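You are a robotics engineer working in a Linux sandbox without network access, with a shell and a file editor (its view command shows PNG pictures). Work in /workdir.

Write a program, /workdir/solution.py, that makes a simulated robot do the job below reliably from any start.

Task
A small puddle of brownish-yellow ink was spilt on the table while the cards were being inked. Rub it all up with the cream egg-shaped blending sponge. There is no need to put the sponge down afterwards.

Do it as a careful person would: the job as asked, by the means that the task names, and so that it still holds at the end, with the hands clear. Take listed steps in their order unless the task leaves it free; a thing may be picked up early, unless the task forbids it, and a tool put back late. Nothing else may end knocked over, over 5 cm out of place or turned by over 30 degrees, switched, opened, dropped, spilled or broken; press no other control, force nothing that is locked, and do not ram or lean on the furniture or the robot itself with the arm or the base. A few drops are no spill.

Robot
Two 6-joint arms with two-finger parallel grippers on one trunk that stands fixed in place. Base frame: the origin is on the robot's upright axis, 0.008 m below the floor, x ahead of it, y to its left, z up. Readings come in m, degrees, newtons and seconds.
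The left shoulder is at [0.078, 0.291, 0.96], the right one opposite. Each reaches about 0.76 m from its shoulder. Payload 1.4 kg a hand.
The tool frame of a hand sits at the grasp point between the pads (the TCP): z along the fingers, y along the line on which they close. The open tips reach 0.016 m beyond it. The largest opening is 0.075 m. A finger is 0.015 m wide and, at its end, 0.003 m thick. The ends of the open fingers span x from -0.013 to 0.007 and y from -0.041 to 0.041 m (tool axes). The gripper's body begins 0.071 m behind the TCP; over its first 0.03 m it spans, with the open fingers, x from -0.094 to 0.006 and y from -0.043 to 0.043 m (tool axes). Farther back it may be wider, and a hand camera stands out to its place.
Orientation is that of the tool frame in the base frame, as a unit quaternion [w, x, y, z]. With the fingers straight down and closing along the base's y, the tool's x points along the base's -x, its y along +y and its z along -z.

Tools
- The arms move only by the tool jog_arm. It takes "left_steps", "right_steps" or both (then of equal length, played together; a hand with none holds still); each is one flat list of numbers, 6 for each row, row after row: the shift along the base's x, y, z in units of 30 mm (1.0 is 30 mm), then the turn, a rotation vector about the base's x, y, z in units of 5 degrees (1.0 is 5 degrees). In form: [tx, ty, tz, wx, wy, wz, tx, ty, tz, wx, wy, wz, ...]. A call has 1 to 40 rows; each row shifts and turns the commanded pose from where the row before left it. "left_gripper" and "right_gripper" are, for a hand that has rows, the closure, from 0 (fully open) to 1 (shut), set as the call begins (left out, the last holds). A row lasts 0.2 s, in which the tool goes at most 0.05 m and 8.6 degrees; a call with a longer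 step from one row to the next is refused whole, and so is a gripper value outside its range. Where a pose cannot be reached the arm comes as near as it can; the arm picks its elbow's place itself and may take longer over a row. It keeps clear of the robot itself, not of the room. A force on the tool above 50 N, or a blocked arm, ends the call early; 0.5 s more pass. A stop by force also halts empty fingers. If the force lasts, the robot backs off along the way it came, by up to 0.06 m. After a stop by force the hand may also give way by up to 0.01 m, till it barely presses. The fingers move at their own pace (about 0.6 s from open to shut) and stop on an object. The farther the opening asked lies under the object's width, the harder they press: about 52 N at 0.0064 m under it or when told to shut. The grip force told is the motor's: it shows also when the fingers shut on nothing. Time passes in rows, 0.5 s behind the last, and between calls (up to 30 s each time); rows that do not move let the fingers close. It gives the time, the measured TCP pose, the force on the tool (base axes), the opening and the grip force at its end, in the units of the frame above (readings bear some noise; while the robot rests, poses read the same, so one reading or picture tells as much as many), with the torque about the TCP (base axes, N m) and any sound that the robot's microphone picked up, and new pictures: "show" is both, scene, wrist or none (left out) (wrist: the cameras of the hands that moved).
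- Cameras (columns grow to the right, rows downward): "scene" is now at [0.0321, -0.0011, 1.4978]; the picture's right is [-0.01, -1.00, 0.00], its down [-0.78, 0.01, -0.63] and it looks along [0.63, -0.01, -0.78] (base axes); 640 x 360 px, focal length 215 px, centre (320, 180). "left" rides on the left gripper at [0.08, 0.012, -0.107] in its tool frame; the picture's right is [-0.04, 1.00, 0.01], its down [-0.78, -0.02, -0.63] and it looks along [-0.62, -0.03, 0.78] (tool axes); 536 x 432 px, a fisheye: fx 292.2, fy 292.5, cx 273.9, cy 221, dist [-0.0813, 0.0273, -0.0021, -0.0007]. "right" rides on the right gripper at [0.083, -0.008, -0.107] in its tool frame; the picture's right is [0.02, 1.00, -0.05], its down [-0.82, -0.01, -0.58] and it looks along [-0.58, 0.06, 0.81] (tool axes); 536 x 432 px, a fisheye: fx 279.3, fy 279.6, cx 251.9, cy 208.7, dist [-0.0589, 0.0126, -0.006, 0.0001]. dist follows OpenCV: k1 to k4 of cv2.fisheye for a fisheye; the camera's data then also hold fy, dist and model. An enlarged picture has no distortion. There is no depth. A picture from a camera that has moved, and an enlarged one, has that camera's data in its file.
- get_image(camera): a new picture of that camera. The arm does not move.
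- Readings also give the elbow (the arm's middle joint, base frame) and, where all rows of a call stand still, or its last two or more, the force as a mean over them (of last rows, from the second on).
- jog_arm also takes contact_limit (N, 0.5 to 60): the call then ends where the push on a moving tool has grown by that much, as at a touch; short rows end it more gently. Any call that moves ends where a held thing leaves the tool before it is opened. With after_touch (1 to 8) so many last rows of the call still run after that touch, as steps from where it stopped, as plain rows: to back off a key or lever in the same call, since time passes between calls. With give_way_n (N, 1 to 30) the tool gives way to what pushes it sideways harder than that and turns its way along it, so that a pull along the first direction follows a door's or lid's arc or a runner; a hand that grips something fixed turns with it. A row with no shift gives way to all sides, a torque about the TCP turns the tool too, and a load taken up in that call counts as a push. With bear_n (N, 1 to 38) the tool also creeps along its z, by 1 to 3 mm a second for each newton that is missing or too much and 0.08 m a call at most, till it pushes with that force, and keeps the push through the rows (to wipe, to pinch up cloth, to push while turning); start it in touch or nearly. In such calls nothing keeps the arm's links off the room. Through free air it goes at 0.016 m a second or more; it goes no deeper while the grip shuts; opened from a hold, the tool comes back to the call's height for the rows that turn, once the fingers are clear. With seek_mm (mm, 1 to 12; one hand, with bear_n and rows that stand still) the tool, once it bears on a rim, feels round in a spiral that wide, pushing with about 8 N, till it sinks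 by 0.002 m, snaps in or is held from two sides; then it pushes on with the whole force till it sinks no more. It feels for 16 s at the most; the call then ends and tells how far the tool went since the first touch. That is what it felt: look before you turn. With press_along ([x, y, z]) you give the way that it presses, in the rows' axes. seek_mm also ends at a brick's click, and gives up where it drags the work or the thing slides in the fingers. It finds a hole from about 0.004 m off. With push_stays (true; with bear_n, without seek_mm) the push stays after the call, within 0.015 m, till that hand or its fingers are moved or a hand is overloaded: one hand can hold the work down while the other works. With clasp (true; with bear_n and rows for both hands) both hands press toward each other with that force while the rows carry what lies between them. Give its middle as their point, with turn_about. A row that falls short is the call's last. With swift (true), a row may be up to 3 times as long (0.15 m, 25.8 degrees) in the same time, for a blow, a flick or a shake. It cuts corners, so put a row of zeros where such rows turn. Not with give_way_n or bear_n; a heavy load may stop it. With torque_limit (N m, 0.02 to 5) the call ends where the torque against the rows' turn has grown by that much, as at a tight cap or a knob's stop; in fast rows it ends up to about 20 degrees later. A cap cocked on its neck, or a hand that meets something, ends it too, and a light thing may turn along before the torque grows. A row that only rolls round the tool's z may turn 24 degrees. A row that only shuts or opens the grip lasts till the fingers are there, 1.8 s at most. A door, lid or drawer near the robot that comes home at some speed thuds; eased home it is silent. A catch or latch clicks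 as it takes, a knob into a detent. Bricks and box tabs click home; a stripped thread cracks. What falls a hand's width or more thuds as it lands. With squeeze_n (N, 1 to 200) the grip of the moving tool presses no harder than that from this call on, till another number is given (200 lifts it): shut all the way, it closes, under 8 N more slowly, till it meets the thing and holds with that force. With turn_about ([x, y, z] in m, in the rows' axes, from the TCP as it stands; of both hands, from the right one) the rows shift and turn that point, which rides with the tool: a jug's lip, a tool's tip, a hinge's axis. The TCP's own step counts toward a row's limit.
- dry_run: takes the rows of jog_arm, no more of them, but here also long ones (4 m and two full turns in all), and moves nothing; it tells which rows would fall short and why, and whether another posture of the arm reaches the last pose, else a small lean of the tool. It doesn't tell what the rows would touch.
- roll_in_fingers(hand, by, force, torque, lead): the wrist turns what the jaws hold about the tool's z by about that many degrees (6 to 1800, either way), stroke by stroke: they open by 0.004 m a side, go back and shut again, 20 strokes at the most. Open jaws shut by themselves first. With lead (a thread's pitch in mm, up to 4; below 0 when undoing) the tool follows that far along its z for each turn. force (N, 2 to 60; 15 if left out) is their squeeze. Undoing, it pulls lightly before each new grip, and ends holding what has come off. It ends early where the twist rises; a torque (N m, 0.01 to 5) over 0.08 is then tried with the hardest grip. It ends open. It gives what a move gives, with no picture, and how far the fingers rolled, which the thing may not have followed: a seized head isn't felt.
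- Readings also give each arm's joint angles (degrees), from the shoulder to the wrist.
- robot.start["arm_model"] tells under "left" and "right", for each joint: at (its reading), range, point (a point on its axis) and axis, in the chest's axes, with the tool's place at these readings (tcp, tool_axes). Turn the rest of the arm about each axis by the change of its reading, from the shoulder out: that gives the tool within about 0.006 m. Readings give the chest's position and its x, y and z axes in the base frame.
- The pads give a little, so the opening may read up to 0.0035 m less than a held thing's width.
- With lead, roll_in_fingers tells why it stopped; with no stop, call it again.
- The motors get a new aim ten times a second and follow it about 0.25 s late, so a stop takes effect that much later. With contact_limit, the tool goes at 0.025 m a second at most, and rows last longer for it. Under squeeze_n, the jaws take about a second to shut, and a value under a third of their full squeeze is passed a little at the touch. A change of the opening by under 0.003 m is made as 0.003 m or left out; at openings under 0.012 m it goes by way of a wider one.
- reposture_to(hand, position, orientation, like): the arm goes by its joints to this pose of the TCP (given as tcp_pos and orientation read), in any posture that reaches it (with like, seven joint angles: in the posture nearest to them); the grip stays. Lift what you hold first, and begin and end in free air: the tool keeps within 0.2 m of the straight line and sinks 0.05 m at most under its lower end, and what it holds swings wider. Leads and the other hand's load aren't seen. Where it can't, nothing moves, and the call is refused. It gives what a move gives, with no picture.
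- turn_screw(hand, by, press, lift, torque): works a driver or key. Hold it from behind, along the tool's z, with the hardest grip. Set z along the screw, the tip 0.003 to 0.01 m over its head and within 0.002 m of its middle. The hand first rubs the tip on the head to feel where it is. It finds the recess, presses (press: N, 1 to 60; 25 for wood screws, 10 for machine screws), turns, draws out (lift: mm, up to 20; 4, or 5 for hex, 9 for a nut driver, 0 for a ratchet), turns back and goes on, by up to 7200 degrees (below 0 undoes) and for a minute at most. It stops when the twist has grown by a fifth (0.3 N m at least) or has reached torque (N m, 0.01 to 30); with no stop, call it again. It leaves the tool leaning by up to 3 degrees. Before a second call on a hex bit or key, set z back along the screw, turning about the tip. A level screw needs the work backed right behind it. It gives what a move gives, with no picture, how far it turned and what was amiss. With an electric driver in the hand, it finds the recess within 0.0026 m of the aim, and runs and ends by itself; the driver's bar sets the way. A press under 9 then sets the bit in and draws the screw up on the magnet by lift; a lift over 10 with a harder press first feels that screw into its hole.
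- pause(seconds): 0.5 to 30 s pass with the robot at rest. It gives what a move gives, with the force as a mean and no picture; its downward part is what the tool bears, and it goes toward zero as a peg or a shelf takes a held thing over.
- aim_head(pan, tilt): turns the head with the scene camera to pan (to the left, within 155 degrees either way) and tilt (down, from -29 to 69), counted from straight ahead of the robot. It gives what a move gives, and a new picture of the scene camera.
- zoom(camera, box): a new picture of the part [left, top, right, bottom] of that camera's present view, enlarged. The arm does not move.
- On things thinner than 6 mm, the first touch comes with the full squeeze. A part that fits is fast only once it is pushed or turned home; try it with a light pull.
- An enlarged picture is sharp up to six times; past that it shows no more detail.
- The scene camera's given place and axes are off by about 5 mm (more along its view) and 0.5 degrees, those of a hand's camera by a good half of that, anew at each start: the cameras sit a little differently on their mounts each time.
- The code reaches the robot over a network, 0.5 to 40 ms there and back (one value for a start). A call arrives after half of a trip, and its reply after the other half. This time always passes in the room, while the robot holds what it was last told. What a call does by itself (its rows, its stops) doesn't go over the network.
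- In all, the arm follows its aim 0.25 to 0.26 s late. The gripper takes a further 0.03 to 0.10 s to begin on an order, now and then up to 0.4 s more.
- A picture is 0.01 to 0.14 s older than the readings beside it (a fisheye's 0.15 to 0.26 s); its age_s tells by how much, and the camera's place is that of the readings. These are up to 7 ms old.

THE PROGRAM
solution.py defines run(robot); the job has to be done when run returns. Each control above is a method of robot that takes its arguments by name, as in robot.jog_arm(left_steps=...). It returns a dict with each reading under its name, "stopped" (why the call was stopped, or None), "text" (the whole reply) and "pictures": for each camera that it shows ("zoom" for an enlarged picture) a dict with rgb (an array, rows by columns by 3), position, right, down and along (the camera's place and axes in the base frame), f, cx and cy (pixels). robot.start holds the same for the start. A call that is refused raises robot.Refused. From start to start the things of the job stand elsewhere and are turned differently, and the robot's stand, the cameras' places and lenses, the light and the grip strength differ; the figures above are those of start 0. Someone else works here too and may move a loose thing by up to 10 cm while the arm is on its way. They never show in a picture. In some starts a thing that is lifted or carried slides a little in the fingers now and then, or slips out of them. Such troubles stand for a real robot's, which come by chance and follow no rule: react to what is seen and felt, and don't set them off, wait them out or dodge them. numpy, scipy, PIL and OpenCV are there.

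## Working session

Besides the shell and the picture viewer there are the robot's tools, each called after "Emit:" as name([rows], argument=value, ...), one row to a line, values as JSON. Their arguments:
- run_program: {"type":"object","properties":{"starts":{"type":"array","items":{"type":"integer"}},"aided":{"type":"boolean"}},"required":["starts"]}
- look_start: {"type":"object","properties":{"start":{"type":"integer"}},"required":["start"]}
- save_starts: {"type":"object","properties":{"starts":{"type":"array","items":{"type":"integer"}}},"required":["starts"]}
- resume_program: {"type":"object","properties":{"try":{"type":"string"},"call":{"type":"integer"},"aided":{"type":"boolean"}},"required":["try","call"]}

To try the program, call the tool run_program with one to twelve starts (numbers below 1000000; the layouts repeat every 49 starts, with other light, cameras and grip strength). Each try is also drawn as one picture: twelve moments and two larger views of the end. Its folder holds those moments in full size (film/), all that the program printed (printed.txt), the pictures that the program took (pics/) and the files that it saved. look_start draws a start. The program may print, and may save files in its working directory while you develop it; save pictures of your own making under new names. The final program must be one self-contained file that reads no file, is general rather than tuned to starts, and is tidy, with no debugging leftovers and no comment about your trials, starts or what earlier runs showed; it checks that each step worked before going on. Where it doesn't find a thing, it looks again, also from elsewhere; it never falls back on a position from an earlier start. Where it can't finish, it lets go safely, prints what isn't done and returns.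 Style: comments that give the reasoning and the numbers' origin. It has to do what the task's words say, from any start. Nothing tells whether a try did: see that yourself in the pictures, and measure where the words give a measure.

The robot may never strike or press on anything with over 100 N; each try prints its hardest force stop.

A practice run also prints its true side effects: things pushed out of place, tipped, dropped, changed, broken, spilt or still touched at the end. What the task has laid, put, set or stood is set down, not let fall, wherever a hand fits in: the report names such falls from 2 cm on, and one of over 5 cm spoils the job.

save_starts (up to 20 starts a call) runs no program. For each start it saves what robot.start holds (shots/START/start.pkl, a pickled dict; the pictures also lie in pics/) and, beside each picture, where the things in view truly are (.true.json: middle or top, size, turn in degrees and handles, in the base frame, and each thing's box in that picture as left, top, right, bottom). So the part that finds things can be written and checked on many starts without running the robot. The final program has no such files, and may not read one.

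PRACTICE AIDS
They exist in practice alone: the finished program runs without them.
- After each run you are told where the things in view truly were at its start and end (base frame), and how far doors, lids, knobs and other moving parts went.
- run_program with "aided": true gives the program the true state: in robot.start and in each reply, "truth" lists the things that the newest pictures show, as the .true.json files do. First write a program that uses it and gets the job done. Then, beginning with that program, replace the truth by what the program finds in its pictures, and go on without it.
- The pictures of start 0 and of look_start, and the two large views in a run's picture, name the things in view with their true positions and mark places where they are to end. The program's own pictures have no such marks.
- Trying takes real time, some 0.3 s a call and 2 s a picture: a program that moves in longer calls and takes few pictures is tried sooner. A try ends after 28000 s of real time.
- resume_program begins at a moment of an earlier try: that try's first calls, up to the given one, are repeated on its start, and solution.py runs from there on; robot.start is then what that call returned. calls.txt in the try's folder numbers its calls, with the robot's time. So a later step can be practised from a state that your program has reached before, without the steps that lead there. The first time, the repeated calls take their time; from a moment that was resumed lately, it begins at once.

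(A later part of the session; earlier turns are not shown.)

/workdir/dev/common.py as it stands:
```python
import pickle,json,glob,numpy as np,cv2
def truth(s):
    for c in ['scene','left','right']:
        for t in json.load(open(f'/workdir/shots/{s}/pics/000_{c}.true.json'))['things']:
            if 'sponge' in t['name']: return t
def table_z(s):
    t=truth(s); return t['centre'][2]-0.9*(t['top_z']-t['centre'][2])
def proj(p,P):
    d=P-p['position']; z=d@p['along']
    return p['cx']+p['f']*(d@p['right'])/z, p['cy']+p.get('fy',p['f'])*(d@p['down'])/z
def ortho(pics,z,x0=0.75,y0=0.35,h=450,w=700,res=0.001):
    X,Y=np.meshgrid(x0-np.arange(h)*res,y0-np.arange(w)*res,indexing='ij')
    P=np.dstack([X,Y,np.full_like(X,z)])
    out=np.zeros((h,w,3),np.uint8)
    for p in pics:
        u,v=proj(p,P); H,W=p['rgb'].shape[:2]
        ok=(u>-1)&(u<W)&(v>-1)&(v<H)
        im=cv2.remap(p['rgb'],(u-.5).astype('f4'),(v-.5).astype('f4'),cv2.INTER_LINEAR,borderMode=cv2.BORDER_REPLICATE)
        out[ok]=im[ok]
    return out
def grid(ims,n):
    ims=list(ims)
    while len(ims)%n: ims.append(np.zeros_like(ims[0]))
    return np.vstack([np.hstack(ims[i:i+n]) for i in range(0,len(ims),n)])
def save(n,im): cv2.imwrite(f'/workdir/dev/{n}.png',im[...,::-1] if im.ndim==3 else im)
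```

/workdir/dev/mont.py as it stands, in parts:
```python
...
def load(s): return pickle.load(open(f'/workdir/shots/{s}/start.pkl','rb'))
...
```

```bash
        """Its waist looks equally thick from all sides, and its middle is one radius up."""
        return self.half_angle * (self.eye[2] - self.table.z) / (self.half_angle - self.sight[2])

    @property
    def middle(self):
        return self.eye + self.sight * self.radius / self.half_angle


def find_sponge(view, tone, contrast, seeds, table):
    """The most sponge-like thing at these seeds, or None.

    It is a smooth oval about 40 mm thick and 55 mm long, paler than the wood. Unlike paper or
    a lamp's reflection it is shaded and has a shadow at its foot.
    """
    best, best_score = None, 0.0
    for outline, edges in outlines(tone, seeds, clear_edge=0.08, stiffness=0.03):
        sponge = Sponge(view, outline, table)
        inside = filled(tone, outline, -3)
        paleness = np.percentile(contrast[inside][:, :2].sum(axis=1), 75)
        shadow = -np.percentile(band(contrast[..., 0], outline, 1, 6), 8)
        edge = np.percentile(edges, 20)
        crowd = np.percentile(np.linalg.norm(band(contrast, outline, 10, 25), axis=1), 75)
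        fits = (0.014 < sponge.radius < 0.028 and sponge.slimness < 1.7
                and sponge.raggedness < 0.07 and edge > 0.08 and paleness > 0.1
                and shadow > 0.12 and spread(tone[inside]) > 0.06)
        score = min(edge, 0.3) * min(shadow, 0.5) / (sponge.raggedness + 0.02) / (crowd + 0.1)
        if fits and score > best_score:
            best, best_score = sponge, score
    return best


def pale_spots(contrast):
    return cv2.GaussianBlur(contrast[..., 0] + contrast[..., 1], (0, 0), 6)


def slanted_edges(tone, slope):
    """The strength of edges that run neither along nor across the grain, as no stave's do."""
    dx, dy = (cv2.Sobel(tone, -1, *order, ksize=5) / 128 for order in ((1, 0), (0, 1)))
    return np.minimum(np.linalg.norm(dx + slope * dy, axis=2),
                      np.linalg.norm(dy - slope * dx, axis=2))


def ink_candidates(tone, contrast, slope):
    """Outlines that may be the puddle's, each with a score.

    The ink can be as brown as the wood, so it is told by its form: a patch of one even colour,
    no lighter than the bare wood round it, with a sharp rim that winds across the grain.
    """
    slanted = slanted_edges(tone, slope)
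    patches = np.minimum(np.linalg.norm(cv2.GaussianBlur(contrast, (0, 0), 6), axis=2), 0.15)
    rims = np.clip(slanted - 0.008, 0, 0.02)
    seeds = [peaks(cv2.GaussianBlur(hint, (0, 0), blur) / clutter(contrast), 10)
             for hint, blur in ((patches, 8), (rims, 20))]
    for outline, edges in outlines(tone, np.vstack(seeds), clear_edge=0.04, stiffness=0.012):
        inside = filled(tone, outline, -4)
        lighter = np.median(tone[inside][:, 0]) - np.median(band(tone[..., 0], outline, 4, 12))
        if ellipse(outline)[1][0] < 14 or not -0.7 < lighter < 0.12:
            continue
        course = bearing(np.roll(outline, 3, axis=0) - outline) - np.degrees(np.arctan(slope))
        winding = np.mean((np.abs((course + 45) % 90 - 45) > 12) * np.minimum(edges / 0.12, 1))
        closed = min(np.percentile(edges, 8) / 0.08, 1)
        crowd = np.median(np.linalg.norm(band(contrast, outline, 10, 25), axis=1))
        yield winding * closed / (spread(tone[inside]) + 0.06) / (crowd + 0.04), outline


# --------------------------------------------------- laying a hand's picture onto the map

def wood_layers(view):
    return np.dstack([tones(view["rgb"], 1.2), warm(view["rgb"]).astype(np.float32)])


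def wood_at(view, layers, points):
    """The tones that a view shows at points of the table, and where it truly shows wood."""
    pixels = project(view, points)
    values = sample(layers, pixels)
    steep = unit(view["position"] - points)[..., 2] > 0.4     # flatter sights smear the pattern
    return values[..., :3], steep & (values[..., 3] > 0.9) & (inset(layers, pixels) > 1)


def pattern(tone, seen, fine, wide):
    """The detail between two blurs, at even contrast, so that two cameras give the same."""
    weight = seen.astype(np.float32)[..., None]

    def mean(values, blur):
        return (cv2.GaussianBlur(values * weight, (0, 0), blur)
                / (cv2.GaussianBlur(weight, (0, 0), blur)[..., None] + 1e-4))

    detail = mean(tone, fine) - mean(tone, wide)
    return weight * detail / np.sqrt(mean(detail ** 2, wide).sum(axis=2, keepdims=True) + 1e-4)


def square(middle, half, cell):
    """A level grid of points; x goes with its rows and y with its columns."""
    steps = np.arange(-half, half, cell)
    x, y = np.meshgrid(steps, steps, indexing="ij")
    return middle + np.dstack([x, y, 0 * x])


def refine_camera(camera, layers, chart, chart_layers, middle):
    """Gauss-Newton steps on a camera's six freedoms, from coarse to fine.

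    Returns the camera and how well its pattern then agrees with the map's, from 0 to 1.
    """
    for cell, fine, wide, steps in ((0.004, 1.5, 6, 8), (0.004, 0.7, 3, 6), (0.002, 0.8, 4, 4)):
        points = square(middle, 0.26, cell)
        charted, on_chart = wood_at(chart, chart_layers, points)
        for _ in range(steps):
            tone, seen = wood_at(camera, layers, points)
            a, b = (pattern(t, seen & on_chart, fine, wide) for t in (tone, charted))
            both = ndimage.binary_erosion(seen & on_chart, iterations=2)
            if both.sum() * cell ** 2 < 0.01:       # under 10 by 10 cm says too little
                return camera, 0.0
            agreement = (2 * cv2.GaussianBlur((a * b).sum(axis=2), (0, 0), wide)
                         / cv2.GaussianBlur((a * a + b * b).sum(axis=2) + 2e-3, (0, 0), wide))[both]
            dx, dy = (d[both] for d in np.gradient((a + b) / 2, cell, axis=(0, 1)))
            sight = (points[both] - camera["position"])[:, None]
            dz = -(dx * sight[..., 0] + dy * sight[..., 1]) / sight[..., 2]
            by_shift = np.stack([dx, dy, dz], axis=-1)
            weight = np.clip(agreement, 0.1, 1)[:, None]    # shadows and moved things count less
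            slopes = np.concatenate([by_shift, np.cross(sight, by_shift)], axis=-1)
            slopes = (slopes * weight[..., None]).reshape(-1, 6)
            misfit = ((a - b)[both] * weight).ravel()
            step = np.linalg.solve(slopes.T @ slopes + np.eye(6), slopes.T @ misfit)
            camera = moved_camera(camera, step[:3], Rotation.from_rotvec(step[3:]))
    return camera, agreement.mean()


def match_to_map(camera, chart, heights):
    """The camera's true pose over a table at the best of these heights: (camera, z) or None."""
    layers, chart_layers = wood_layers(camera), wood_layers(chart)
    cell, reach = 0.004, 10         # 40 mm each way cover an error of 6 degrees
    guesses = []
    for z in heights:
        points = square(np.array([0.55, 0.0, z]), 0.4, cell)
        tone, seen = wood_at(camera, layers, points)
        charted, on_chart = wood_at(chart, chart_layers, points)
        both = seen & on_chart
        if both.any():
            padded = np.pad(pattern(charted, on_chart, 0.8, 4), [(reach,), (reach,), (0,)])
            score = cv2.matchTemplate(padded, pattern(tone, seen, 0.8, 4), cv2.TM_CCORR)
            row, column = np.unravel_index(score.argmax(), score.shape)
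            guesses.append((score.max() / np.sqrt(both.sum() + 500), points[both].mean(axis=0),
                            cell * np.array([row - reach, column - reach, 0])))
    for _, middle, shift in sorted(guesses, key=lambda guess: -guess[0])[:3]:
        sight = middle - camera["position"]
        aimed = moved_camera(camera, 0, Rotation.align_vectors(sight + shift, sight)[0])
        fitted, agreement = refine_camera(aimed, layers, chart, chart_layers, middle)
        if agreement > 0.5:         # the same wood gives about 0.8, other wood under 0.4
            return fitted, middle[2]
    return None


class Table:
    """The head camera's map of the table and what has been measured on it."""

    def __init__(self, robot):
        self.robot = robot
        self.heights = []

    @property
    def z(self):
        """The measured height; before that, the middle of the range serves as a scale."""
        return np.mean(self.heights or TABLE_HEIGHTS)

    def aim(self, pan, tilt):
        self.scene = self.robot.aim_head(pan=pan, tilt=tilt)["pictures"]["scene"]

    def enlarged(self, pixel, width):
        size = np.array(self.scene["rgb"].shape[1::-1])
        half = size * width / size[0] / 2
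        pixel = np.clip(pixel, half, size - half)
        box = [int(edge) for edge in (*(pixel - half), *(pixel + half))]
        return self.robot.zoom(camera="scene", box=box)["pictures"]["zoom"]

    def survey(self):
        """Map all that the arms reach, from four overlapping pictures of about 1 mm a pixel."""
        middle = np.array([0.56, -0.02, self.z])
        centre = project(self.scene, middle - [0.06, 0.0, 0.0])   # the near half looks larger
        width = 0.72 * self.scene["f"]
        tiles = [self.enlarged(centre + width * np.array(offset), width)
                 for offset in itertools.product((-0.47, 0.47), (-0.25, 0.25))]
        self.chart = view_from_above(tiles, middle, 680, 880)
        self.tone = tones(self.chart["rgb"])
        self.slope = grain_slope(self.tone)
        self.contrast = self.tone - bare_wood(self.tone, self.slope)

    def sponge(self):
        seeds = peaks(pale_spots(self.contrast) / clutter(self.contrast), 16)
        return find_sponge(self.chart, self.tone, self.contrast, seeds, self)

    def puddle(self):
        score, outline = max(ink_candidates(self.tone, self.contrast, self.slope),
                             key=lambda found: found[0], default=(0, None))
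        return Puddle(self, outline) if score > 25 else None

    def room(self, points):
        """How far bare wood reaches round these points, up to the edge or the next thing."""
        plain = np.linalg.norm(cv2.GaussianBlur(self.contrast, (0, 0), 3), axis=2) < 0.5
        tint = self.tone[..., 1] + self.tone[..., 2]
        wooden = warm(self.chart["rgb"])
        wooden &= cv2.GaussianBlur(tint, (0, 0), 3) < np.median(tint[wooden]) + 0.4
        distance = ndimage.distance_transform_edt(plain & wooden).astype(np.float32)
        metres = (self.chart["position"][2] - self.z) / self.chart["f"]
        return metres * sample(distance, project(self.chart, level(points) + self.z * UP))


class Puddle:
    """The ink's outline as first seen, and close views that tell how much of it is left."""

    def __init__(self, table, outline):
        self.table, self.chart, self.outline = table, table.chart, outline
        self.spot = self.rim.mean(axis=0)
        self.before = self.close_view()
        self.last = self.before

    @property
    def rim(self):
        return on_plane(self.chart, self.outline, self.table.z)

    def close_view(self):
        scene = self.table.scene
        picture = self.table.enlarged(project(scene, self.spot), 0.45 * scene["f"])
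        picture = dict(picture, rgb=cv2.GaussianBlur(picture["rgb"].astype(np.float32), (0, 0), 0.7))
        return view_from_above([picture], self.spot, 150, 240)

    def inspect(self):
        view = self.close_view()
        self.last = view
        return np.zeros((0, 3)), True


# ------------------------------------------------------------------------ what arms reach

def shoulder(side):
    return np.array([0.06, 0.3 * OUTWARD[side], 0.96])


def joints_for(side, position, rotation):
    """Joint angles for tool poses, and the distance from the shoulder to the wrist."""
    wrist = position + rotation @ WRIST_IN_TOOL - shoulder(side)
    swing = np.arctan2(wrist[..., 1], wrist[..., 0])
    in_plane = Rotation.from_rotvec(-swing[..., None] * UP).as_matrix() @ rotation @ FINGERS_DOWN
    pitch = np.arctan2(in_plane[..., 0, 2], in_plane[..., 2, 2])
    sway = -np.arcsin(np.clip(in_plane[..., 1, 2], -1, 1))
    roll = np.arctan2(in_plane[..., 1, 0], in_plane[..., 1, 1])
    out = np.hypot(wrist[..., 0], wrist[..., 1]) - SHOULDER_OUT + WRIST_DROP * np.sin(pitch)
    up = wrist[..., 2] + WRIST_DROP * np.cos(pitch)
    span = np.hypot(out, up)
    cosine = (span ** 2 - UPPER_ARM ** 2 - FOREARM ** 2) / (2 * UPPER_ARM * FOREARM)
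    bend = np.arccos(np.clip(cosine, -1, 1))
    lean = np.arctan2(out, up) - np.arctan2(FOREARM * np.sin(bend),
                                            UPPER_ARM + FOREARM * np.cos(bend))
    elbow = bend + FOREARM_KINK
    joints = np.stack([swing, lean, elbow, np.pi + pitch - lean - elbow, sway, roll], axis=-1)
    return np.degrees(joints), span


def pose_for(side, joints):
    """The tool poses for rows of joint angles."""
    swing, lean, elbow, wrist, sway, roll = np.radians(joints).T
    pitch, forearm = lean + elbow + wrist - np.pi, lean + elbow - FOREARM_KINK
    out = (SHOULDER_OUT + UPPER_ARM * np.sin(lean) + FOREARM * np.sin(forearm)
           - WRIST_DROP * np.sin(pitch))
    up = UPPER_ARM * np.cos(lean) + FOREARM * np.cos(forearm) - WRIST_DROP * np.cos(pitch)
    turn = (Rotation.from_rotvec(swing[:, None] * UP)
            * Rotation.from_euler("YXZ", np.column_stack([pitch, sway, roll])))
    rotation = turn.as_matrix() @ FINGERS_DOWN
    offset = np.column_stack([out * np.cos(swing), out * np.sin(swing), up])
    return shoulder(side) + offset - rotation @ WRIST_IN_TOOL, rotation


def slack(side, position, rotation):
    """How far tool poses keep from the arm's limits (the ranges of the arm model).

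    0 is at a limit; 1 leaves room for the centimetre by which command, reading and truth differ.
    """
    joints, span = joints_for(side, position, rotation)
    wrist = (np.array([88, 88, 118]) - np.abs(joints[..., 3:])) / [6, 10, 10]
    return np.minimum(wrist.min(axis=-1), (UPPER_ARM + FOREARM - span) / 0.012)


def tool_axes(order, angles):
    """Tool orientations: from fingers down, turned by these Euler angles."""
    return Rotation.from_euler(order, angles, degrees=True).as_matrix() @ FINGERS_DOWN


def within_reach(side, position, rotation, wanted=0.8):
    """The orientation, with the fingers leaning outward just enough to get to the position."""
    axis = np.cross(unit(level(position - shoulder(side))), UP)
    leans = np.radians(np.arange(0, 50, 2))[:, None] * axis
    options = Rotation.from_rotvec(leans).as_matrix() @ rotation
    return options[np.argmax(np.minimum(slack(side, position, options), wanted))]


def depth(rotation, points):
    """How far the lowest of these points of the hand lies under the held sponge's middle."""
    return (-rotation[..., 2, :] @ (np.atleast_2d(points) - HOLD_IN_TOOL).T).max(axis=-1)


def fingertips(opening):
    half = opening / 2 + 0.0035
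    return list(itertools.product((-0.013, 0.007), (-half, half), (0.016,)))


def cheapest(rotations, cost, allowed):
    cost = np.where(allowed, cost, np.inf)
    return cost.min(), rotations[cost.argmin()]


def plan_grip(hand, middle, heading, radius):
    """The cost and the orientation of the best grip on a lying sponge.

    Best is from straight above and across its waist. To reach farther the hand may turn askew,
    pitch, or bank a little, while its tips and its camera stay clear of the table.
    """
    askew, pitch, bank = (a.ravel() for a in np.meshgrid(
        np.arange(-180, 180, 10), np.arange(-8, 45, 4), np.arange(-12, 13, 4)))
    rotations = tool_axes("ZXY", np.column_stack([heading + askew, bank, -pitch]))
    off_waist = np.abs((askew + 90) % 180 - 90)
    roll = (heading + askew - bearing(middle - shoulder(hand.side)) + 180) % 360 - 180
    cost = (off_waist / 25) ** 2 + (pitch / 30) ** 2 + (bank / 10) ** 2 + (roll / 120) ** 4
    return cheapest(rotations, cost,
                    (hand.slack(middle, rotations) >= 1)
                    & (depth(rotations, fingertips(0.075)) < radius - 0.003)
                    & (depth(rotations, CAMERA_IN_TOOL) < radius - 0.045))


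def strokes_over(hand, ink, margin, shift=0.0):
    """The corners of a zigzag that covers the inked points.

    The strokes run across the arm, so that they need no extra reach, and 9 mm apart: the
    sponge's foot is over 20 mm wide, so each place is passed at least twice. They overshoot by
    22 mm, as the soft arm and the foam trail their command by about that.
    """
    outward = unit(level(ink.mean(axis=0) - shoulder(hand.side)))
    across = np.cross(UP, outward)
    out, side = ink @ outward, ink @ across
    count = int(np.ceil((np.ptp(out) + 2 * margin) / 0.009)) + 1
    ends = [side.min() - margin - 0.022, side.max() + margin + 0.022]
    corners = []
    for line in np.linspace(out.max() + margin, out.min() - margin, count):
        corners += [line * outward + end * across + ink[0, 2] * UP for end in ends]
        ends.reverse()
    return np.array(corners)


def plan_rub(hand, corners):
    """The cost and the orientation for rubbing along a zigzag.

    Best is the one in which most foam stands out under the fingertips.
    """
    lean, roll = (a.ravel() for a in np.meshgrid(np.arange(0, 66, 3), np.arange(-105, 106, 15)))
    swing = np.full(lean.shape, bearing(corners.mean(axis=0) - shoulder(hand.side)))
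    rotations = tool_axes("ZYZ", np.column_stack([swing, -lean, roll]))
    foam = np.linalg.norm(rotations[:, 2] * PINCHED_HALF_SIZE, axis=1)
    standing_out = np.minimum(foam - depth(rotations, fingertips(0.008)), 0.013)
    cost = (0.013 - standing_out) / 0.002 + (lean / 35) ** 2 + (roll / 120) ** 2
    reach = np.min([hand.slack(corner + 0.02 * UP, rotations) for corner in corners], axis=0)
    return cheapest(rotations, cost, (reach >= 0.8) & (depth(rotations, CAMERA_IN_TOOL) < -0.035))


def plan_handover(giver, taker, table, puddle, radius):
    """Where and how turned to set the held sponge down, so that the other hand grips it best."""
    spots = square(np.array([0.5, 0.0, table.z + radius]), 0.18, 0.02).reshape(-1, 3)
    from_ink = np.linalg.norm(level(spots[:, None] - puddle.rim), axis=2).min(axis=1)
    room = np.minimum(table.room(spots), from_ink)
    stretch = np.maximum(np.linalg.norm(spots - shoulder(taker.side), axis=1),
                         np.linalg.norm(spots - shoulder(giver.side), axis=1) - 0.03)
    # 70 mm of room let the egg rock and roll a little without meeting the ink or the edge.
    order = np.argsort(np.maximum(stretch, 0.45) + 5 * np.maximum(0.07 - room, 0) - 0.1 * room)
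    best_cost, best = np.inf, None
    for spot, turn in itertools.product(spots[order[:3]], range(-180, 180, 20)):
        lying = Rotation.from_euler("z", turn, degrees=True).as_matrix() @ giver.rotation
        rotation = giver.within_reach(spot + CARRY * UP, lying)
        if (giver.slack(spot, rotation) < 0.8 or depth(rotation, CAMERA_IN_TOOL) > radius - 0.045):
            continue
        tipped = np.degrees(Rotation.from_matrix(rotation @ lying.T).magnitude())
        cost = (plan_grip(taker, spot, bearing(rotation[:, 1]) + 90, radius)[0]
                + (tipped / 15) ** 2 + (turn / 200) ** 2)
        if cost < best_cost:
            best_cost, best = cost, (spot, rotation)
    if best is None:
        raise Unfinished("there is no free place at which to pass the sponge to the other hand")
    return best


# --------------------------------------------------------------------------------- a hand

class Hand:
    """One arm. Its `place` is the true place of the point at which it holds the sponge."""

    def __init__(self, robot, side, table):
        self.robot, self.side, self.table = robot, side, table
        self.shift, self.turn = np.zeros(3), np.eye(3)      # from the readings to the truth
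        self.parked = False
        self.closure = 0.0
        self.read(robot.start)

    def read(self, reply):
        w, x, y, z = reply[self.side + "_orientation"]
        self.read_position = np.array(reply[self.side + "_tcp_pos"])
        self.read_rotation = Rotation.from_quat([x, y, z, w]).as_matrix()
        self.width = reply[self.side + "_gripper_width"]

    @property
    def rotation(self):
        return self.turn @ self.read_rotation

    @property
    def place(self):
        return self.read_position + self.shift + self.rotation @ HOLD_IN_TOOL

    @property
    def holding(self):
        return self.closure == 1 and self.width > EMPTY_WIDTH

    def as_read(self, place, rotation):
        """What the motors would read with the hand truly in this pose."""
        return place - rotation @ HOLD_IN_TOOL - self.shift, self.turn.T @ rotation

    def slack(self, place, rotation):
        return slack(self.side, *self.as_read(place, rotation))

    def within_reach(self, place, rotation, wanted=0.8):
        return self.turn @ within_reach(self.side, *self.as_read(place, rotation), wanted)

    def jog(self, shifts, turns=None, **options):
        """Play rows of shifts (m) and turns (degrees); False if the robot ended them early."""
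        turns = np.zeros_like(shifts) if turns is None else turns
        rows = np.hstack([shifts / 0.03, turns / 5])
        for first in range(0, len(rows), 40):
            reply = self.robot.jog_arm(**options, **{
                self.side + "_steps": rows[first:first + 40].ravel().tolist(),
                self.side + "_gripper": self.closure})
            self.read(reply)
            if reply["stopped"]:
                return False
        return True

    def set_fingers(self, closure):
        self.closure = closure
        self.jog(np.zeros((6, 3)), squeeze_n=SQUEEZE_N)

    def move(self, place, rotation, step=0.02, straight=False):
        """Go to a pose, by at most `step` and 5 degrees a row.

        The joints turn evenly, which keeps all the way within their ranges; the height changes
        evenly too. With `straight`, the place keeps to a straight line.
        """
        position, rotation = self.as_read(place, self.within_reach(place, rotation, 0.5))
        first = joints_for(self.side, self.read_position, self.read_rotation)[0]
        last = joints_for(self.side, position, rotation)[0]
        count = 1 + int(max(np.linalg.norm(position - self.read_position) / step,
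                            np.linalg.norm(last - first) / 5))
        positions, rotations = pose_for(self.side, np.linspace(first, last, count + 1))
        line = np.linspace(positions[0], positions[-1], count + 1)
        wanted = line if straight else level(positions) + line * UP
        for share in (1.0, 0.75, 0.5, 0.25, 0.0):
            way = positions + share * (wanted - positions)
            if np.all(slack(self.side, way, rotations)[1:-1] > 0.3):
                break
        turns = Rotation.from_matrix(rotations[1:] @ rotations[:-1].transpose(0, 2, 1))
        rest = np.zeros((1, 3))     # lets the arm come to rest before it is read
        return self.jog(np.vstack([np.diff(way, axis=0), rest]),
                        np.vstack([turns.as_rotvec(degrees=True), rest]))

    def settle(self, place, rotation, tolerance, step=0.008):
        """Go straight to a pose, and add to the command what friction has held back."""
        for _ in range(4):
            if not self.move(place, rotation, step, straight=True):
                return False
            if np.linalg.norm(self.place - place) < tolerance:
                break
        return True

    def rise(self, z, tolerance=0.008):
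        """Go straight up to a height, if the hand is lower."""
        if self.place[2] < z - tolerance:
            self.settle(level(self.place) + z * UP, self.rotation, tolerance, step=0.015)

    def park(self):
        """Go up, then beside the trunk, out of the head camera's sight of the table."""
        if not self.parked:
            self.rise(self.table.z + 0.025 + HOVER if self.table.heights else TRAVEL_Z - 0.03)
            self.move(np.array([0.25, 0.45 * OUTWARD[self.side], TRAVEL_Z]), FINGERS_DOWN)
            self.parked = True

    def look(self, learn_height=False):
        """Find the hand's true pose from its camera. Returns that camera's view, or None."""
        table = self.table
        picture = self.robot.get_image(camera=self.side)["pictures"][self.side]
        lever = self.read_position - picture["position"]
        guess = moved_camera(picture, self.shift + lever - self.turn @ lever,
                             Rotation.from_matrix(self.turn))
        heights = table.z + np.array([-0.01, 0, 0.01]) if table.heights else TABLE_HEIGHTS
        match = match_to_map(guess, table.chart, heights)
        if match is None:
            return None
        camera, z = match
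        axes = ("right", "down", "along")
        turn = Rotation.align_vectors([camera[a] for a in axes], [picture[a] for a in axes])[0]
        # Pictures fix everything but the scale about the head camera; the readings give that.
        head = table.chart["position"]
        baseline = (camera["position"] - head) / (head[2] - z)
        expected = self.read_position - turn.apply(lever) - head
        drop = expected @ baseline / (baseline @ baseline)
        # The readings are off by millimetres and up to 6 degrees; far more is a false match.
        if np.degrees(turn.magnitude()) > 14 or np.linalg.norm(drop * baseline - expected) > 0.04:
            return None
        if learn_height:
            table.heights.append(head[2] - drop)
        camera["position"] = head + baseline * (head[2] - table.z)
        self.turn = turn.as_matrix()
        self.shift = camera["position"] + turn.apply(lever) - self.read_position
        return camera

    def spot_sponge(self, near):
        """The sponge as this hand's camera sees it within 13 cm of a place, or None."""
        camera = self.look(learn_height=True)
        if camera is None:
            return None
        view = view_from_above([camera], near, 320, 320)
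        tone, wood = tones(view["rgb"]), warm(view["rgb"])
        contrast = tone - np.median(tone[wood], axis=0)
        lit = contrast[..., 0] > -0.5       # the black fingers are pale in tint only
        seeds = np.vstack([project(view, near), peaks(pale_spots(contrast) * lit, 4)])
        return find_sponge(view, tone, contrast, seeds, self.table)


# -------------------------------------------------------------------------------- the job

class Job:
    def __init__(self, robot):
        self.table = Table(robot)
        self.hands = [Hand(robot, side, self.table) for side in OUTWARD]
        self.sponge = self.puddle = None

    def look_around(self):
        """Find the sponge, and at first the puddle, from up to four aims of the head."""
        for hand in self.hands:
            hand.park()
        for pan, tilt in ((0, 52), (0, 52)):
            self.table.aim(pan, tilt)
            self.table.survey()
            self.sponge = self.table.sponge()
            self.puddle = self.puddle or self.table.puddle()
            if self.sponge and self.puddle:
                return
        raise Unfinished("the puddle was not found" if self.sponge else "the sponge was not found")

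    def measure_table(self):
        """Let each hand look inward along the table from a safe height."""
        for ahead in (0.46, 0.52, 0.40):
            for hand in self.hands:
                outward = OUTWARD[hand.side]
                hand.parked = False
                hand.move(np.array([ahead, 0.2 * outward, TRAVEL_Z]), tool_axes("z", -80 * outward))
                hand.look(learn_height=True)
            if self.table.heights:
                return
        raise Unfinished("the table's height could not be measured")

    def choose_hands(self):
        """The hand that picks the sponge up and the one that rubs; one for both if it can."""
        sponge = self.sponge
        grip = {h: plan_grip(h, sponge.middle, sponge.heading, sponge.radius)[0] for h in self.hands}
        rub = {h: plan_rub(h, strokes_over(h, self.puddle.rim, 0.004))[0] for h in self.hands}
        costs = {(a, b): grip[a] + rub[b] + 2.0 * (a is not b)
                 for a, b in itertools.product(self.hands, repeat=2)}
        best = min(costs, key=costs.get)
        if not np.isfinite(costs[best]):
            raise Unfinished("the sponge or the ink lies out of reach")
        return best

    def pick_up(self, hand):
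        """Try once to take the sponge. `self.sponge` is left as last seen, None if it is lost."""
        for other in self.hands:
            if other is not hand:
                other.park()
        hand.parked = False
        planned = self.sponge
        rotation = plan_grip(hand, planned.middle, planned.heading, planned.radius)[1]
        hand.rise(planned.middle[2] + HOVER)
        hand.move(planned.middle + HOVER * UP, rotation)
        # The sponge may be moved at any time, so it is looked for again before each step.
        for height, tolerance in ((0.012, 0.004), (0.0, 0.002)):
            self.sponge = hand.spot_sponge(self.sponge.middle)
            if (self.sponge is None or np.linalg.norm(self.sponge.middle - planned.middle) > 0.012
                    or abs((self.sponge.heading - planned.heading + 90) % 180 - 90) > 25):
                return False
            over = level(self.sponge.middle) + hand.place * UP
            if np.linalg.norm(over - hand.place) > 0.006:
                hand.settle(over, rotation, 0.006)
            if not hand.settle(self.sponge.middle + height * UP, rotation, tolerance):
                return False
        hand.set_fingers(1.0)
        if hand.holding:
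            hand.rise(self.sponge.middle[2] + CARRY, tolerance=0.004)
        if not hand.holding:
            self.let_go(hand)
        return hand.holding

    def let_go(self, hand):
        """Open the fingers, lift them clear and see where the sponge lies."""
        near = level(hand.place) + self.sponge.middle * UP
        hand.set_fingers(0.0)
        hand.rise(near[2] + HOVER)
        self.sponge = hand.spot_sponge(near)

    def carry(self, hand, place, rotation):
        """Take the sponge to just over a place; False if it slipped out on the way."""
        over = level(place) + (self.table.z + self.sponge.radius + CARRY) * UP
        hand.rise(over[2], tolerance=0.005)
        if hand.holding:
            hand.move(over, rotation, step=0.012)
        return hand.holding

    def set_down(self, hand, place, rotation):
        """Lower the sponge till it rests on the table, and let go."""
        if self.carry(hand, place, rotation):
            hand.look()
            hand.settle(level(place) + (self.table.z + self.sponge.radius) * UP, rotation, 0.003)
        self.let_go(hand)

    def fetch_sponge(self):
        """Get the sponge into the hand that is to rub, and return that hand."""
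        for _ in range(12):
            if self.sponge is None:
                self.look_around()
            picker, rubber = self.choose_hands()
            if self.pick_up(picker):
                if picker is rubber:
                    return rubber
                self.set_down(picker, *plan_handover(picker, rubber, self.table, self.puddle,
                                                     self.sponge.radius))
        raise Unfinished("the sponge could not be picked up")

    def rub(self, hand, ink, margin):
        """One round of strokes over the inked points; False if it was cut short."""
        corners = strokes_over(hand, ink, margin)
        rotation = plan_rub(hand, corners)[1]
        if not self.carry(hand, ink.mean(axis=0), rotation):
            return False
        hand.look()
        rotation = plan_rub(hand, corners)[1]
        hand.settle(ink.mean(axis=0) + (self.sponge.radius + 0.004) * UP, rotation, 0.005)
        way = np.vstack([hand.place, corners])
        press = dict(bear_n=PRESS_N, press_along=[0, 0, -1])
        done = hand.holding and hand.jog(np.zeros((8, 3)), **press)
        legs = level(np.diff(way, axis=0))
        for pair in zip(legs[::2], legs[1::2]):
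            counts = 1 + (np.linalg.norm(pair, axis=1) / 0.006).astype(int)
            rows = np.repeat(pair / counts[:, None], counts, axis=0)
            done = done and hand.holding and hand.jog(rows, **press)
        return done and hand.holding

    def clean(self):
        self.look_around()
        self.measure_table()
        hand = self.fetch_sponge()
        for _ in range(3):
            if not hand.holding:
                self.let_go(hand)
                hand = self.fetch_sponge()
            self.rub(hand, self.puddle.rim, 0.004)
            aside = self.puddle.rim.mean(axis=0) + [-0.04, 0.16 * OUTWARD[hand.side], 0]
            upright = tool_axes("z", bearing(aside - shoulder(hand.side)))
            if self.carry(hand, aside, upright):
                self.puddle.inspect()
        self.set_down(hand, aside, upright)
        self.look_around()


def run(robot):
    job = Job(robot)
    try:
        job.clean()
    except (Unfinished, robot.Refused) as reason:
        print("Not done:", reason)
E
cat > dev/debug.py <<'E'


import pickle as _pk, time as _tm
_LOG=[]
np.set_printoptions(precision=3,suppress=True,linewidth=200)
_out=[]
def _say(*a): _out.append(' '.join(str(x) for x in a))
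class _Spy:
    def __init__(s,r): s._r=r;s.start=r.start;s.Refused=r.Refused;s.truth=None;s.t=0;s.n=0
    def __getattr__(s,n):
        f=getattr(s._r,n)
        def g(**k):
            r=f(**k);s.n+=1;_LOG.append((n,k,r));s.t=r.get('clock',s.t)
            if r.get('pictures'):
                for t in r.get('truth',[]):
                    if 'sponge' in t['name']: s.truth=t['centre']
            odd=[l for l in r['text'].split('\n') if not l.startswith(('left_','right_','chest','head','clock')) and 'joints allow' not in l and 'times; it' not in l and l.strip()]
            if r['stopped'] or odd: _say('  !!',s.n,s.t,n,r['stopped'],odd)
            if 'bear_n' in k and _V:
                side='left' if 'left_steps' in k else 'right'
                _say('     bear',s.n,r[side+'_tcp_pos'],r[side+'_wrist_force'],r[side+'_gripper_width'])
            return r
        return g
_V=0
def _sp(s): return None if s is None else '%s h%.0f r%.4f sl%.2f rg%.3f'%(s.middle,s.heading,s.radius,s.slimness,s.raggedness)
def _wrap(c,n,fmt):
    f=getattr(c,n)
    def g(s,*a,**k):
        r=f(s,*a,**k);_say('#%d'%_S.n,_S.t,n,fmt(s,r,*a));return r
    setattr(c,n,g)
def _pose(h):
    q,sp=joints_for(h.side,h.read_position,h.read_rotation)
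    return '%s place %s h %.1f tip %.1f lean %.0f roll %.0f span %.3f w %.4f'%(h.side,h.place,(h.place[2]-h.table.z)*1000,(h.place[2]-h.table.z-depth(h.rotation,fingertips(h.width)))*1000,np.degrees(np.arccos(-h.rotation[2,2])),q[5],sp,h.width)
_rc=refine_camera;_Q=[0]
def refine_camera(*a):
    r=_rc(*a);_Q[0]=r[1];return r
_wrap(Hand,'look',lambda s,r,*a:'%s q%.2f z %.4f shift %s turn %s | %s'%('ok' if r else 'FAIL',_Q[0],s.table.z,(s.shift*1000).round(),Rotation.from_matrix(s.turn).as_rotvec(degrees=True).round(1),_pose(s)))
_wrap(Hand,'spot_sponge',lambda s,r,*a:'%s truth %s'%(_sp(r),_S.truth))
_wrap(Hand,'set_fingers',lambda s,r,*a:_pose(s))
_wrap(Table,'sponge',lambda s,r,*a:'%s truth %s'%(_sp(r),_S.truth))
_wrap(Table,'puddle',lambda s,r,*a:r and r.spot)
_wrap(Job,'choose_hands',lambda s,r,*a:[h.side for h in r]+[round(float(plan_grip(h,s.sponge.middle,s.sponge.heading,s.sponge.radius)[0]),1) for h in s.hands]+[round(float(plan_rub(h,strokes_over(h,s.puddle.rim,0.004))[0]),1) for h in s.hands])
_wrap(Job,'pick_up',lambda s,r,h,*a:'%s %s'%(r,_pose(h)))
def _rubbed(s,r,h,*a):
    if _V:
        k=(h.shift,h.turn);h.look();h.shift,h.turn=k
    return '%s %s truth %s'%(r,_pose(h),_S.truth)
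_wrap(Job,'rub',_rubbed)
_VIEWS=[]
def _insp(s,r,*a):
    if not _VIEWS:_VIEWS.append(dict(s.before,outline=project(s.before,s.rim),slope=s.table.slope))
    _VIEWS.append(s.last);return len(r[0]),r[1:]
_wrap(Puddle,'inspect',_insp)
_run=run
def run(robot):
    global _S
    _S=_Spy(robot)
    try:_run(_S)
    finally:
        _pk.dump(_LOG,open('log.pkl','wb'));_pk.dump(_VIEWS,open('views.pkl','wb'));open('dbg.txt','w').write('\n'.join(_out)+'\n')
E
cat dev/core.py dev/debug.py > solution.py; echo "_V=1" >> solution.py
cd dev; cat > t4.py <<'E'
from common import *
import core as C,time
np.set_printoptions(precision=0,suppress=True)
M=pickle.load(open('maps.pkl','rb'))
class R: pass
for s,m in M.items():
    r=R();r.start=pickle.load(open(f'../shots/{s}/start.pkl','rb'))
    J=C.Job(r);T=J.table;T.chart=m;T.tone=C.tones(m['rgb']);T.slope=C.grain_slope(T.tone);T.contrast=T.tone-C.bare_wood(T.tone,T.slope)
    sp=T.sponge();T.heights=[table_z(s)];t=truth(s);c=np.array(t['corners'])[:,:2];ax=np.linalg.svd(c-c.mean(0))[2][0]
    cand=sorted(C.ink_candidates(T.tone,T.contrast,T.slope),key=lambda x:-x[0]);o=cand[0][1]
    sec=[x[0] for x in cand if np.linalg.norm(x[1].mean(0)-o.mean(0))>20]+[0]
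    rim=C.on_plane(m,o,T.z)
    g=[C.plan_grip(h,sp.middle,sp.heading,sp.radius)[0] for h in J.hands];w=[C.plan_rub(h,C.strokes_over(h,rim,.004)) for h in J.hands]
    print(s,(sp.middle-t['centre'])*1000,'dyaw %.0f r %.1f/%.1f'%((sp.heading-C.bearing(ax)+90)%180-90,sp.radius*1000,(t['top_z']-T.z)*500),'ink %.0f %.0f'%(cand[0][0],sec[0]),rim.mean(0)[:2]*100,'grip %.1f %.1f'%tuple(g),'rub',['%.1f/%.0f'%(a,np.degrees(np.arccos(-b[2,2]))) for a,b in w])
E
python3 t4.py
```

```text
0 [-1.  1.  1.] dyaw 11 r 19.0/19.0 ink 27 15 [48. 13.] grip 0.0 0.0 rub ['0.5/6', '3.8/42']
1 [-1.  9.  1.] dyaw 13 r 21.5/21.9 ink 93 4 [54.  9.] grip 6.8 0.1 rub ['1.7/33', '5.5/45']
2 [-12.   4.   1.] dyaw 9 r 21.6/21.9 ink 76 17 [57.  0.] grip inf 0.6 rub ['4.1/36', '4.1/36']
3 [-7.  5.  1.] dyaw -8 r 20.7/20.9 ink 63 10 [67. 10.] grip inf 1.5 rub ['5.5/45', 'inf/0']
4 [-1.  1.  1.] dyaw 4 r 19.7/20.0 ink 88 9 [55. 16.] grip 0.6 1.3 rub ['1.0/12', '6.4/51']
5 [-2.  2.  1.] dyaw -3 r 19.1/19.0 ink 70 8 [50.  8.] grip 0.3 0.1 rub ['0.7/15', '1.9/36']
6 [-6.  4.  1.] dyaw 7 r 20.6/20.9 ink 87 8 [53.  5.] grip inf 1.5 rub ['1.6/30', '2.1/39']
7 [-5.  5. -0.] dyaw -5 r 18.8/20.0 ink 62 22 [50.  4.] grip 1.0 0.2 rub ['1.0/12', '1.6/30']
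8 [-6.  2.  0.] dyaw -2 r 19.0/20.0 ink 107 3 [52.  5.] grip inf 0.2 rub ['1.2/24', '1.9/36']
9 [-6. -4.  1.] dyaw -6 r 18.9/19.0 ink 64 11 [53.  6.] grip 0.9 0.3 rub ['1.2/24', '2.1/39']
10 [-4. -1.  1.] dyaw 3 r 18.8/19.0 ink 79 6 [51.  8.] grip 1.4 0.3 rub ['0.8/9', '1.9/36']
11 [-3.  2. -0.] dyaw 10 r 18.9/20.0 ink 57 41 [52.  3.] grip 1.6 0.3 rub ['1.4/27', '1.7/33']
12 [5. 5. 0.] dyaw 1 r 20.9/21.8 ink 106 2 [59. 10.] grip 2.5 1.3 rub ['1.9/36', '6.4/51']
15 [3. 1. 1.] dyaw 1 r 21.5/21.9 ink 112 5 [57. 11.] grip 1.8 0.1 rub ['1.7/33', '6.4/51']
16 [9. 0. 1.] dyaw -5 r 18.7/19.0 ink 77 3 [58. 14.] grip inf 1.6 rub ['1.4/27', '6.9/54']
18 [-1.  5.  1.] dyaw -7 r 21.1/20.9 ink 118 9 [53. 21.] grip 6.3 1.9 rub ['1.0/12', '7.9/60']
21 [2. 3. 0.] dyaw 13 r 20.9/21.8 ink 70 25 [69.  9.] grip 2.1 2.2 rub ['6.4/51', 'inf/0']
23 [10.  2.  0.] dyaw -3 r 20.8/21.8 ink 102 65 [58.  9.] grip inf 1.8 rub ['1.9/36', '5.9/48']
25 [ 6. -8.  1.] dyaw 16 r 20.8/20.9 ink 95 5 [61.  7.] grip inf 2.3 rub ['3.8/42', '6.4/51']
28 [ 5. -7. -0.] dyaw -7 r 21.6/22.8 ink 98 6 [56.  2.] grip 5.4 0.0 rub ['3.5/39', '4.5/39']
31 [ 2. -4.  0.] dyaw -2 r 18.2/19.0 ink 82 16 [49.  6.] grip 0.0 0.0 rub ['0.8/9', '1.6/30']
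32 [-7. -3.  0.] dyaw -7 r 19.1/20.0 ink 93 7 [55. 14.] grip 3.4 1.8 rub ['1.1/21', '5.9/48']
33 [ 2. -6.  1.] dyaw -4 r 18.9/19.0 ink 85 3 [56. 15.] grip inf 0.8 rub ['1.1/21', '6.4/51']
37 [-7. -1.  0.] dyaw 5 r 21.2/21.8 ink 94 3 [55. 12.] grip 1.6 1.0 rub ['1.4/27', '5.5/45']
```

Emit:
run_program(starts=[0,21,1], aided=true)

```text
start 0: the program ran to its end; ended at 259 s after 106 calls; force stops 0; side effects: none; picture: runs/008_start0/film.png
truly, at the start (base frame, m): egg-shaped blending sponge middle [0.42, 0.012, 0.849]
truly, at the end (base frame, m): egg-shaped blending sponge middle [0.452, 0.285, 0.849]; hello stamp middle [0.546, -0.461, 0.843], turned -118.0 degrees; brown powdered gift tag middle [0.569, -0.548, 0.831], turned -88.0 degrees; thanks stamp middle [0.613, -0.508, 0.843], turned -26.0 degrees; grey powdered gift tag middle [0.585, -0.632, 0.831], turned -72.0 degrees

start 21: the program ran to its end; ended at 195 s after 105 calls; force stops 0; side effects: none; picture: runs/008_start21/film.png
truly, at the start (base frame, m): egg-shaped blending sponge middle [0.545, -0.053, 0.934]
truly, at the end (base frame, m): egg-shaped blending sponge middle [0.545, -0.053, 0.934]
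Not done: the sponge could not be picked up

start 1: the program ran to its end; ended at 232 s after 114 calls; force stops 0; side effects: none; picture: runs/008_start1/film.png
truly, at the start (base frame, m): egg-shaped blending sponge middle [0.457, -0.184, 0.962]; hello stamp middle [0.576, -0.585, 0.955], turned -85.0 degrees; grey powdered gift tag middle [0.558, -0.724, 0.941], turned -102.0 degrees; thanks stamp middle [0.641, -0.644, 0.955], turned -50.0 degrees
truly, at the end (base frame, m): egg-shaped blending sponge middle [0.512, 0.24, 0.962]; hello stamp middle [0.576, -0.585, 0.955], turned -85.0 degrees; grey powdered gift tag middle [0.558, -0.724, 0.941], turned -102.0 degrees; thanks stamp middle [0.641, -0.644, 0.955], turned -50.0 degrees
```

```bash
cd /workdir; head -32 runs/008_start0/dbg.txt | cut -c1-185; tail -6 runs/008_start0/dbg.txt| cut -c1-185; echo; head -9 runs/008_start21/dbg.txt | cut -c1-185; cd dev; cat > views.py <<'E'
from common import *
import sys,re
rows=[]
for pat in sys.argv[1:]:
  for d in sorted(glob.glob(f'../runs/{pat}'),key=lambda d:int(d.split('start')[1])):
    V=pickle.load(open(d+'/views.pkl','rb'))
    if not V: continue
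    if len(V)>4: V=V[:3]+V[-1:]
    ims=[]
    for v in V:
        im=v['rgb'][15:-15,55:-55];m=np.median(im,(0,1));ims.append(cv2.resize(np.clip((im/m-1)*330+128,0,255).astype('u1'),None,fx=1.4,fy=1.4))
    while len(ims)<4: ims.append(0*ims[0])
    r=np.hstack(ims);cv2.putText(r,d.split('start')[1],(3,18),0,.6,(255,255,255),2);rows.append(r)
save('a',grid(rows,2))
E
python3 views.py '008*'; python3 -c "
from common import *
ims=[]
for s,ix in[(0,[2,3,5,-1]),(21,[0,2]),(1,[2,-3])]:
    L=[list(r['pictures'].values())[0]['rgb'] for n,k,r in pickle.load(open(f'../runs/008_start{s}/log.pkl','rb')) if n=='get_image']
    ims+=[cv2.resize(L[i],None,fx=.7,fy=.7) for i in ix]
save('b',grid(ims,4))"
```

```text
#9 12.3 sponge [0.393 0.013 0.893] h-92 r0.0178 sl1.40 rg0.044 truth [0.42, 0.012, 0.849]
#10 12.3 puddle [0.46  0.12  0.875]
  !! 12 17.2 get_image None ['taken']
#12 17.2 look ok q0.68 z 0.8323 shift [-3.  9.  5.] turn [1.5 2.  1.3] | left place [0.453 0.209 1.065] h 233.1 tip 214.8 lean 16 roll -60 span 0.474 w 0.0750
  !! 14 22.0 get_image None ['taken']
#14 22.0 look ok q0.59 z 0.8293 shift [-4. -7.  7.] turn [-1.3  1.2 -1. ] | right place [ 0.45  -0.209  1.067] h 237.9 tip 219.1 lean 17 roll 60 span 0.473 w 0.0750
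#14 22.0 choose_hands ['left', 'left', 0.0, 0.0, 0.2, 3.6]
  !! 17 29.6 get_image None ['taken']
#17 29.6 look ok q0.79 z 0.8304 shift [ 4. 12.  4.] turn [2.9 0.9 0.9] | left place [0.429 0.017 0.911] h 80.9 tip 72.4 lean 2 roll -51 span 0.502 w 0.0750
#17 29.6 spot_sponge [0.42  0.014 0.85 ] h-100 r0.0198 sl1.35 rg0.032 truth [0.42, 0.012, 0.849]
  !! 21 34.1 get_image None ['taken']
#21 34.1 look ok q0.83 z 0.8310 shift [ 4. 11.  3.] turn [3. 1. 1.] | left place [0.42  0.014 0.864] h 33.5 tip 26.2 lean 0 roll -50 span 0.481 w 0.0750
#21 34.1 spot_sponge [0.42  0.014 0.85 ] h-99 r0.0194 sl1.33 rg0.035 truth [0.42, 0.012, 0.849]
#25 41.9 set_fingers left place [0.419 0.015 0.846] h 14.7 tip 7.6 lean 0 roll -50 span 0.477 w 0.0081
#28 44.8 pick_up True left place [0.42  0.015 0.866] h 35.1 tip 27.9 lean 1 roll -50 span 0.484 w 0.0081
  !! 30 47.9 get_image None ['taken']
#30 47.9 look ok q0.78 z 0.8310 shift [-2.  7.  2.] turn [2.  2.  0.4] | left place [0.483 0.124 0.864] h 33.2 tip 24.8 lean 8 roll -0 span 0.464 w 0.0081
     bear 33 [0.4913, 0.1218, 0.8515] [-0.5, 0.4, 2.0] 0.0081
     bear 34 [0.5403, 0.1488, 0.8494] [-2.1, -2.1, 6.6] 0.0082
     bear 35 [0.5125, 0.0793, 0.8494] [-3.5, 5.4, 3.5] 0.0081
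     bear 36 [0.5332, 0.1463, 0.8499] [-7.1, -1.8, 3.6] 0.0081
     bear 37 [0.5011, 0.0825, 0.8497] [-3.0, 5.4, 4.3] 0.0081
     bear 38 [0.5198, 0.1511, 0.8497] [-8.7, -0.7, 2.2] 0.0081
     bear 39 [0.4869, 0.0886, 0.8497] [0.4, 3.3, 3.6] 0.0081
     bear 40 [0.5048, 0.1569, 0.8496] [-7.1, -3.0, 3.3] 0.0081
     bear 41 [0.4722, 0.0944, 0.8496] [-2.6, 5.7, 4.2] 0.0081
     bear 42 [0.4899, 0.1637, 0.8496] [-8.2, -1.8, 4.9] 0.0081
     bear 43 [0.4564, 0.1006, 0.8494] [-2.9, 5.5, 3.7] 0.0081
  !! 44 103.7 get_image None ['taken']
#44 103.7 look ok q0.72 z 0.8310 shift [ 2. 16.  3.] turn [2.6 0.9 1.4] | left place [0.464 0.115 0.844] h 13.3 tip 3.3 lean 16 roll 7 span 0.422 w 0.0081
#43 103.7 rub True left place [0.46  0.107 0.843] h 12.5 tip 2.7 lean 14 roll 7 span 0.422 w 0.0081 truth [0.463, 0.109, 0.848]
#49 111.0 inspect (0, (True,))
#93 245.7 look ok q0.76 z 0.8310 shift [-2.  4.  4.] turn [0.9 2.1 0.6] | left place [0.448 0.284 0.868] h 37.4 tip 30.3 lean 1 roll -1 span 0.432 w 0.0081
#97 251.4 set_fingers left place [0.449 0.29  0.848] h 17.2 tip 10.0 lean 0 roll -0 span 0.427 w 0.0750
  !! 100 254.0 get_image None ['taken']
#100 254.0 look ok q0.73 z 0.8304 shift [-2.  4.  4.] turn [0.9 2.2 0.6] | left place [0.45  0.289 0.91 ] h 79.9 tip 72.6 lean 1 roll -0 span 0.452 w 0.0750
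#100 254.0 spot_sponge [0.45  0.289 0.85 ] h174 r0.0195 sl1.36 rg0.037 truth [0.452, 0.285, 0.849]
#106 259.1 sponge [0.451 0.288 0.85 ] h176 r0.0194 sl1.34 rg0.036 truth [0.452, 0.285, 0.849]

#9 12.9 sponge [ 0.581 -0.053  0.897] h-78 r0.0222 sl1.42 rg0.045 truth [0.545, -0.053, 0.934]
#10 12.9 puddle [0.734 0.099 0.875]
  !! 12 17.9 get_image None ['taken']
#12 17.9 look ok q0.67 z 0.9178 shift [-1. -1. -3.] turn [0.8 0.6 0.3] | left place [0.453 0.199 1.057] h 139.0 tip 119.9 lean 17 roll -60 span 0.473 w 0.0751
  !! 14 22.6 get_image None ['taken']
#14 22.6 look ok q0.66 z 0.9144 shift [ 4. 11.  2.] turn [ 0.6 -2.2 -0.6] | right place [ 0.461 -0.189  1.064] h 149.9 tip 128.8 lean 21 roll 60 span 0.476 w 0.0751
#14 22.6 choose_hands ['left', 'left', 2.1, 2.2, 6.4, inf]
  !! 17 30.6 get_image None ['taken']
#17 30.6 look FAIL q0.57 z 0.9144 shift [-1. -1. -3.] turn [0.8 0.6 0.3] | left place [ 0.55  -0.048  0.999] h 84.5 tip 67.6 lean 43 roll -32 span 0.512 w 0.0751
```

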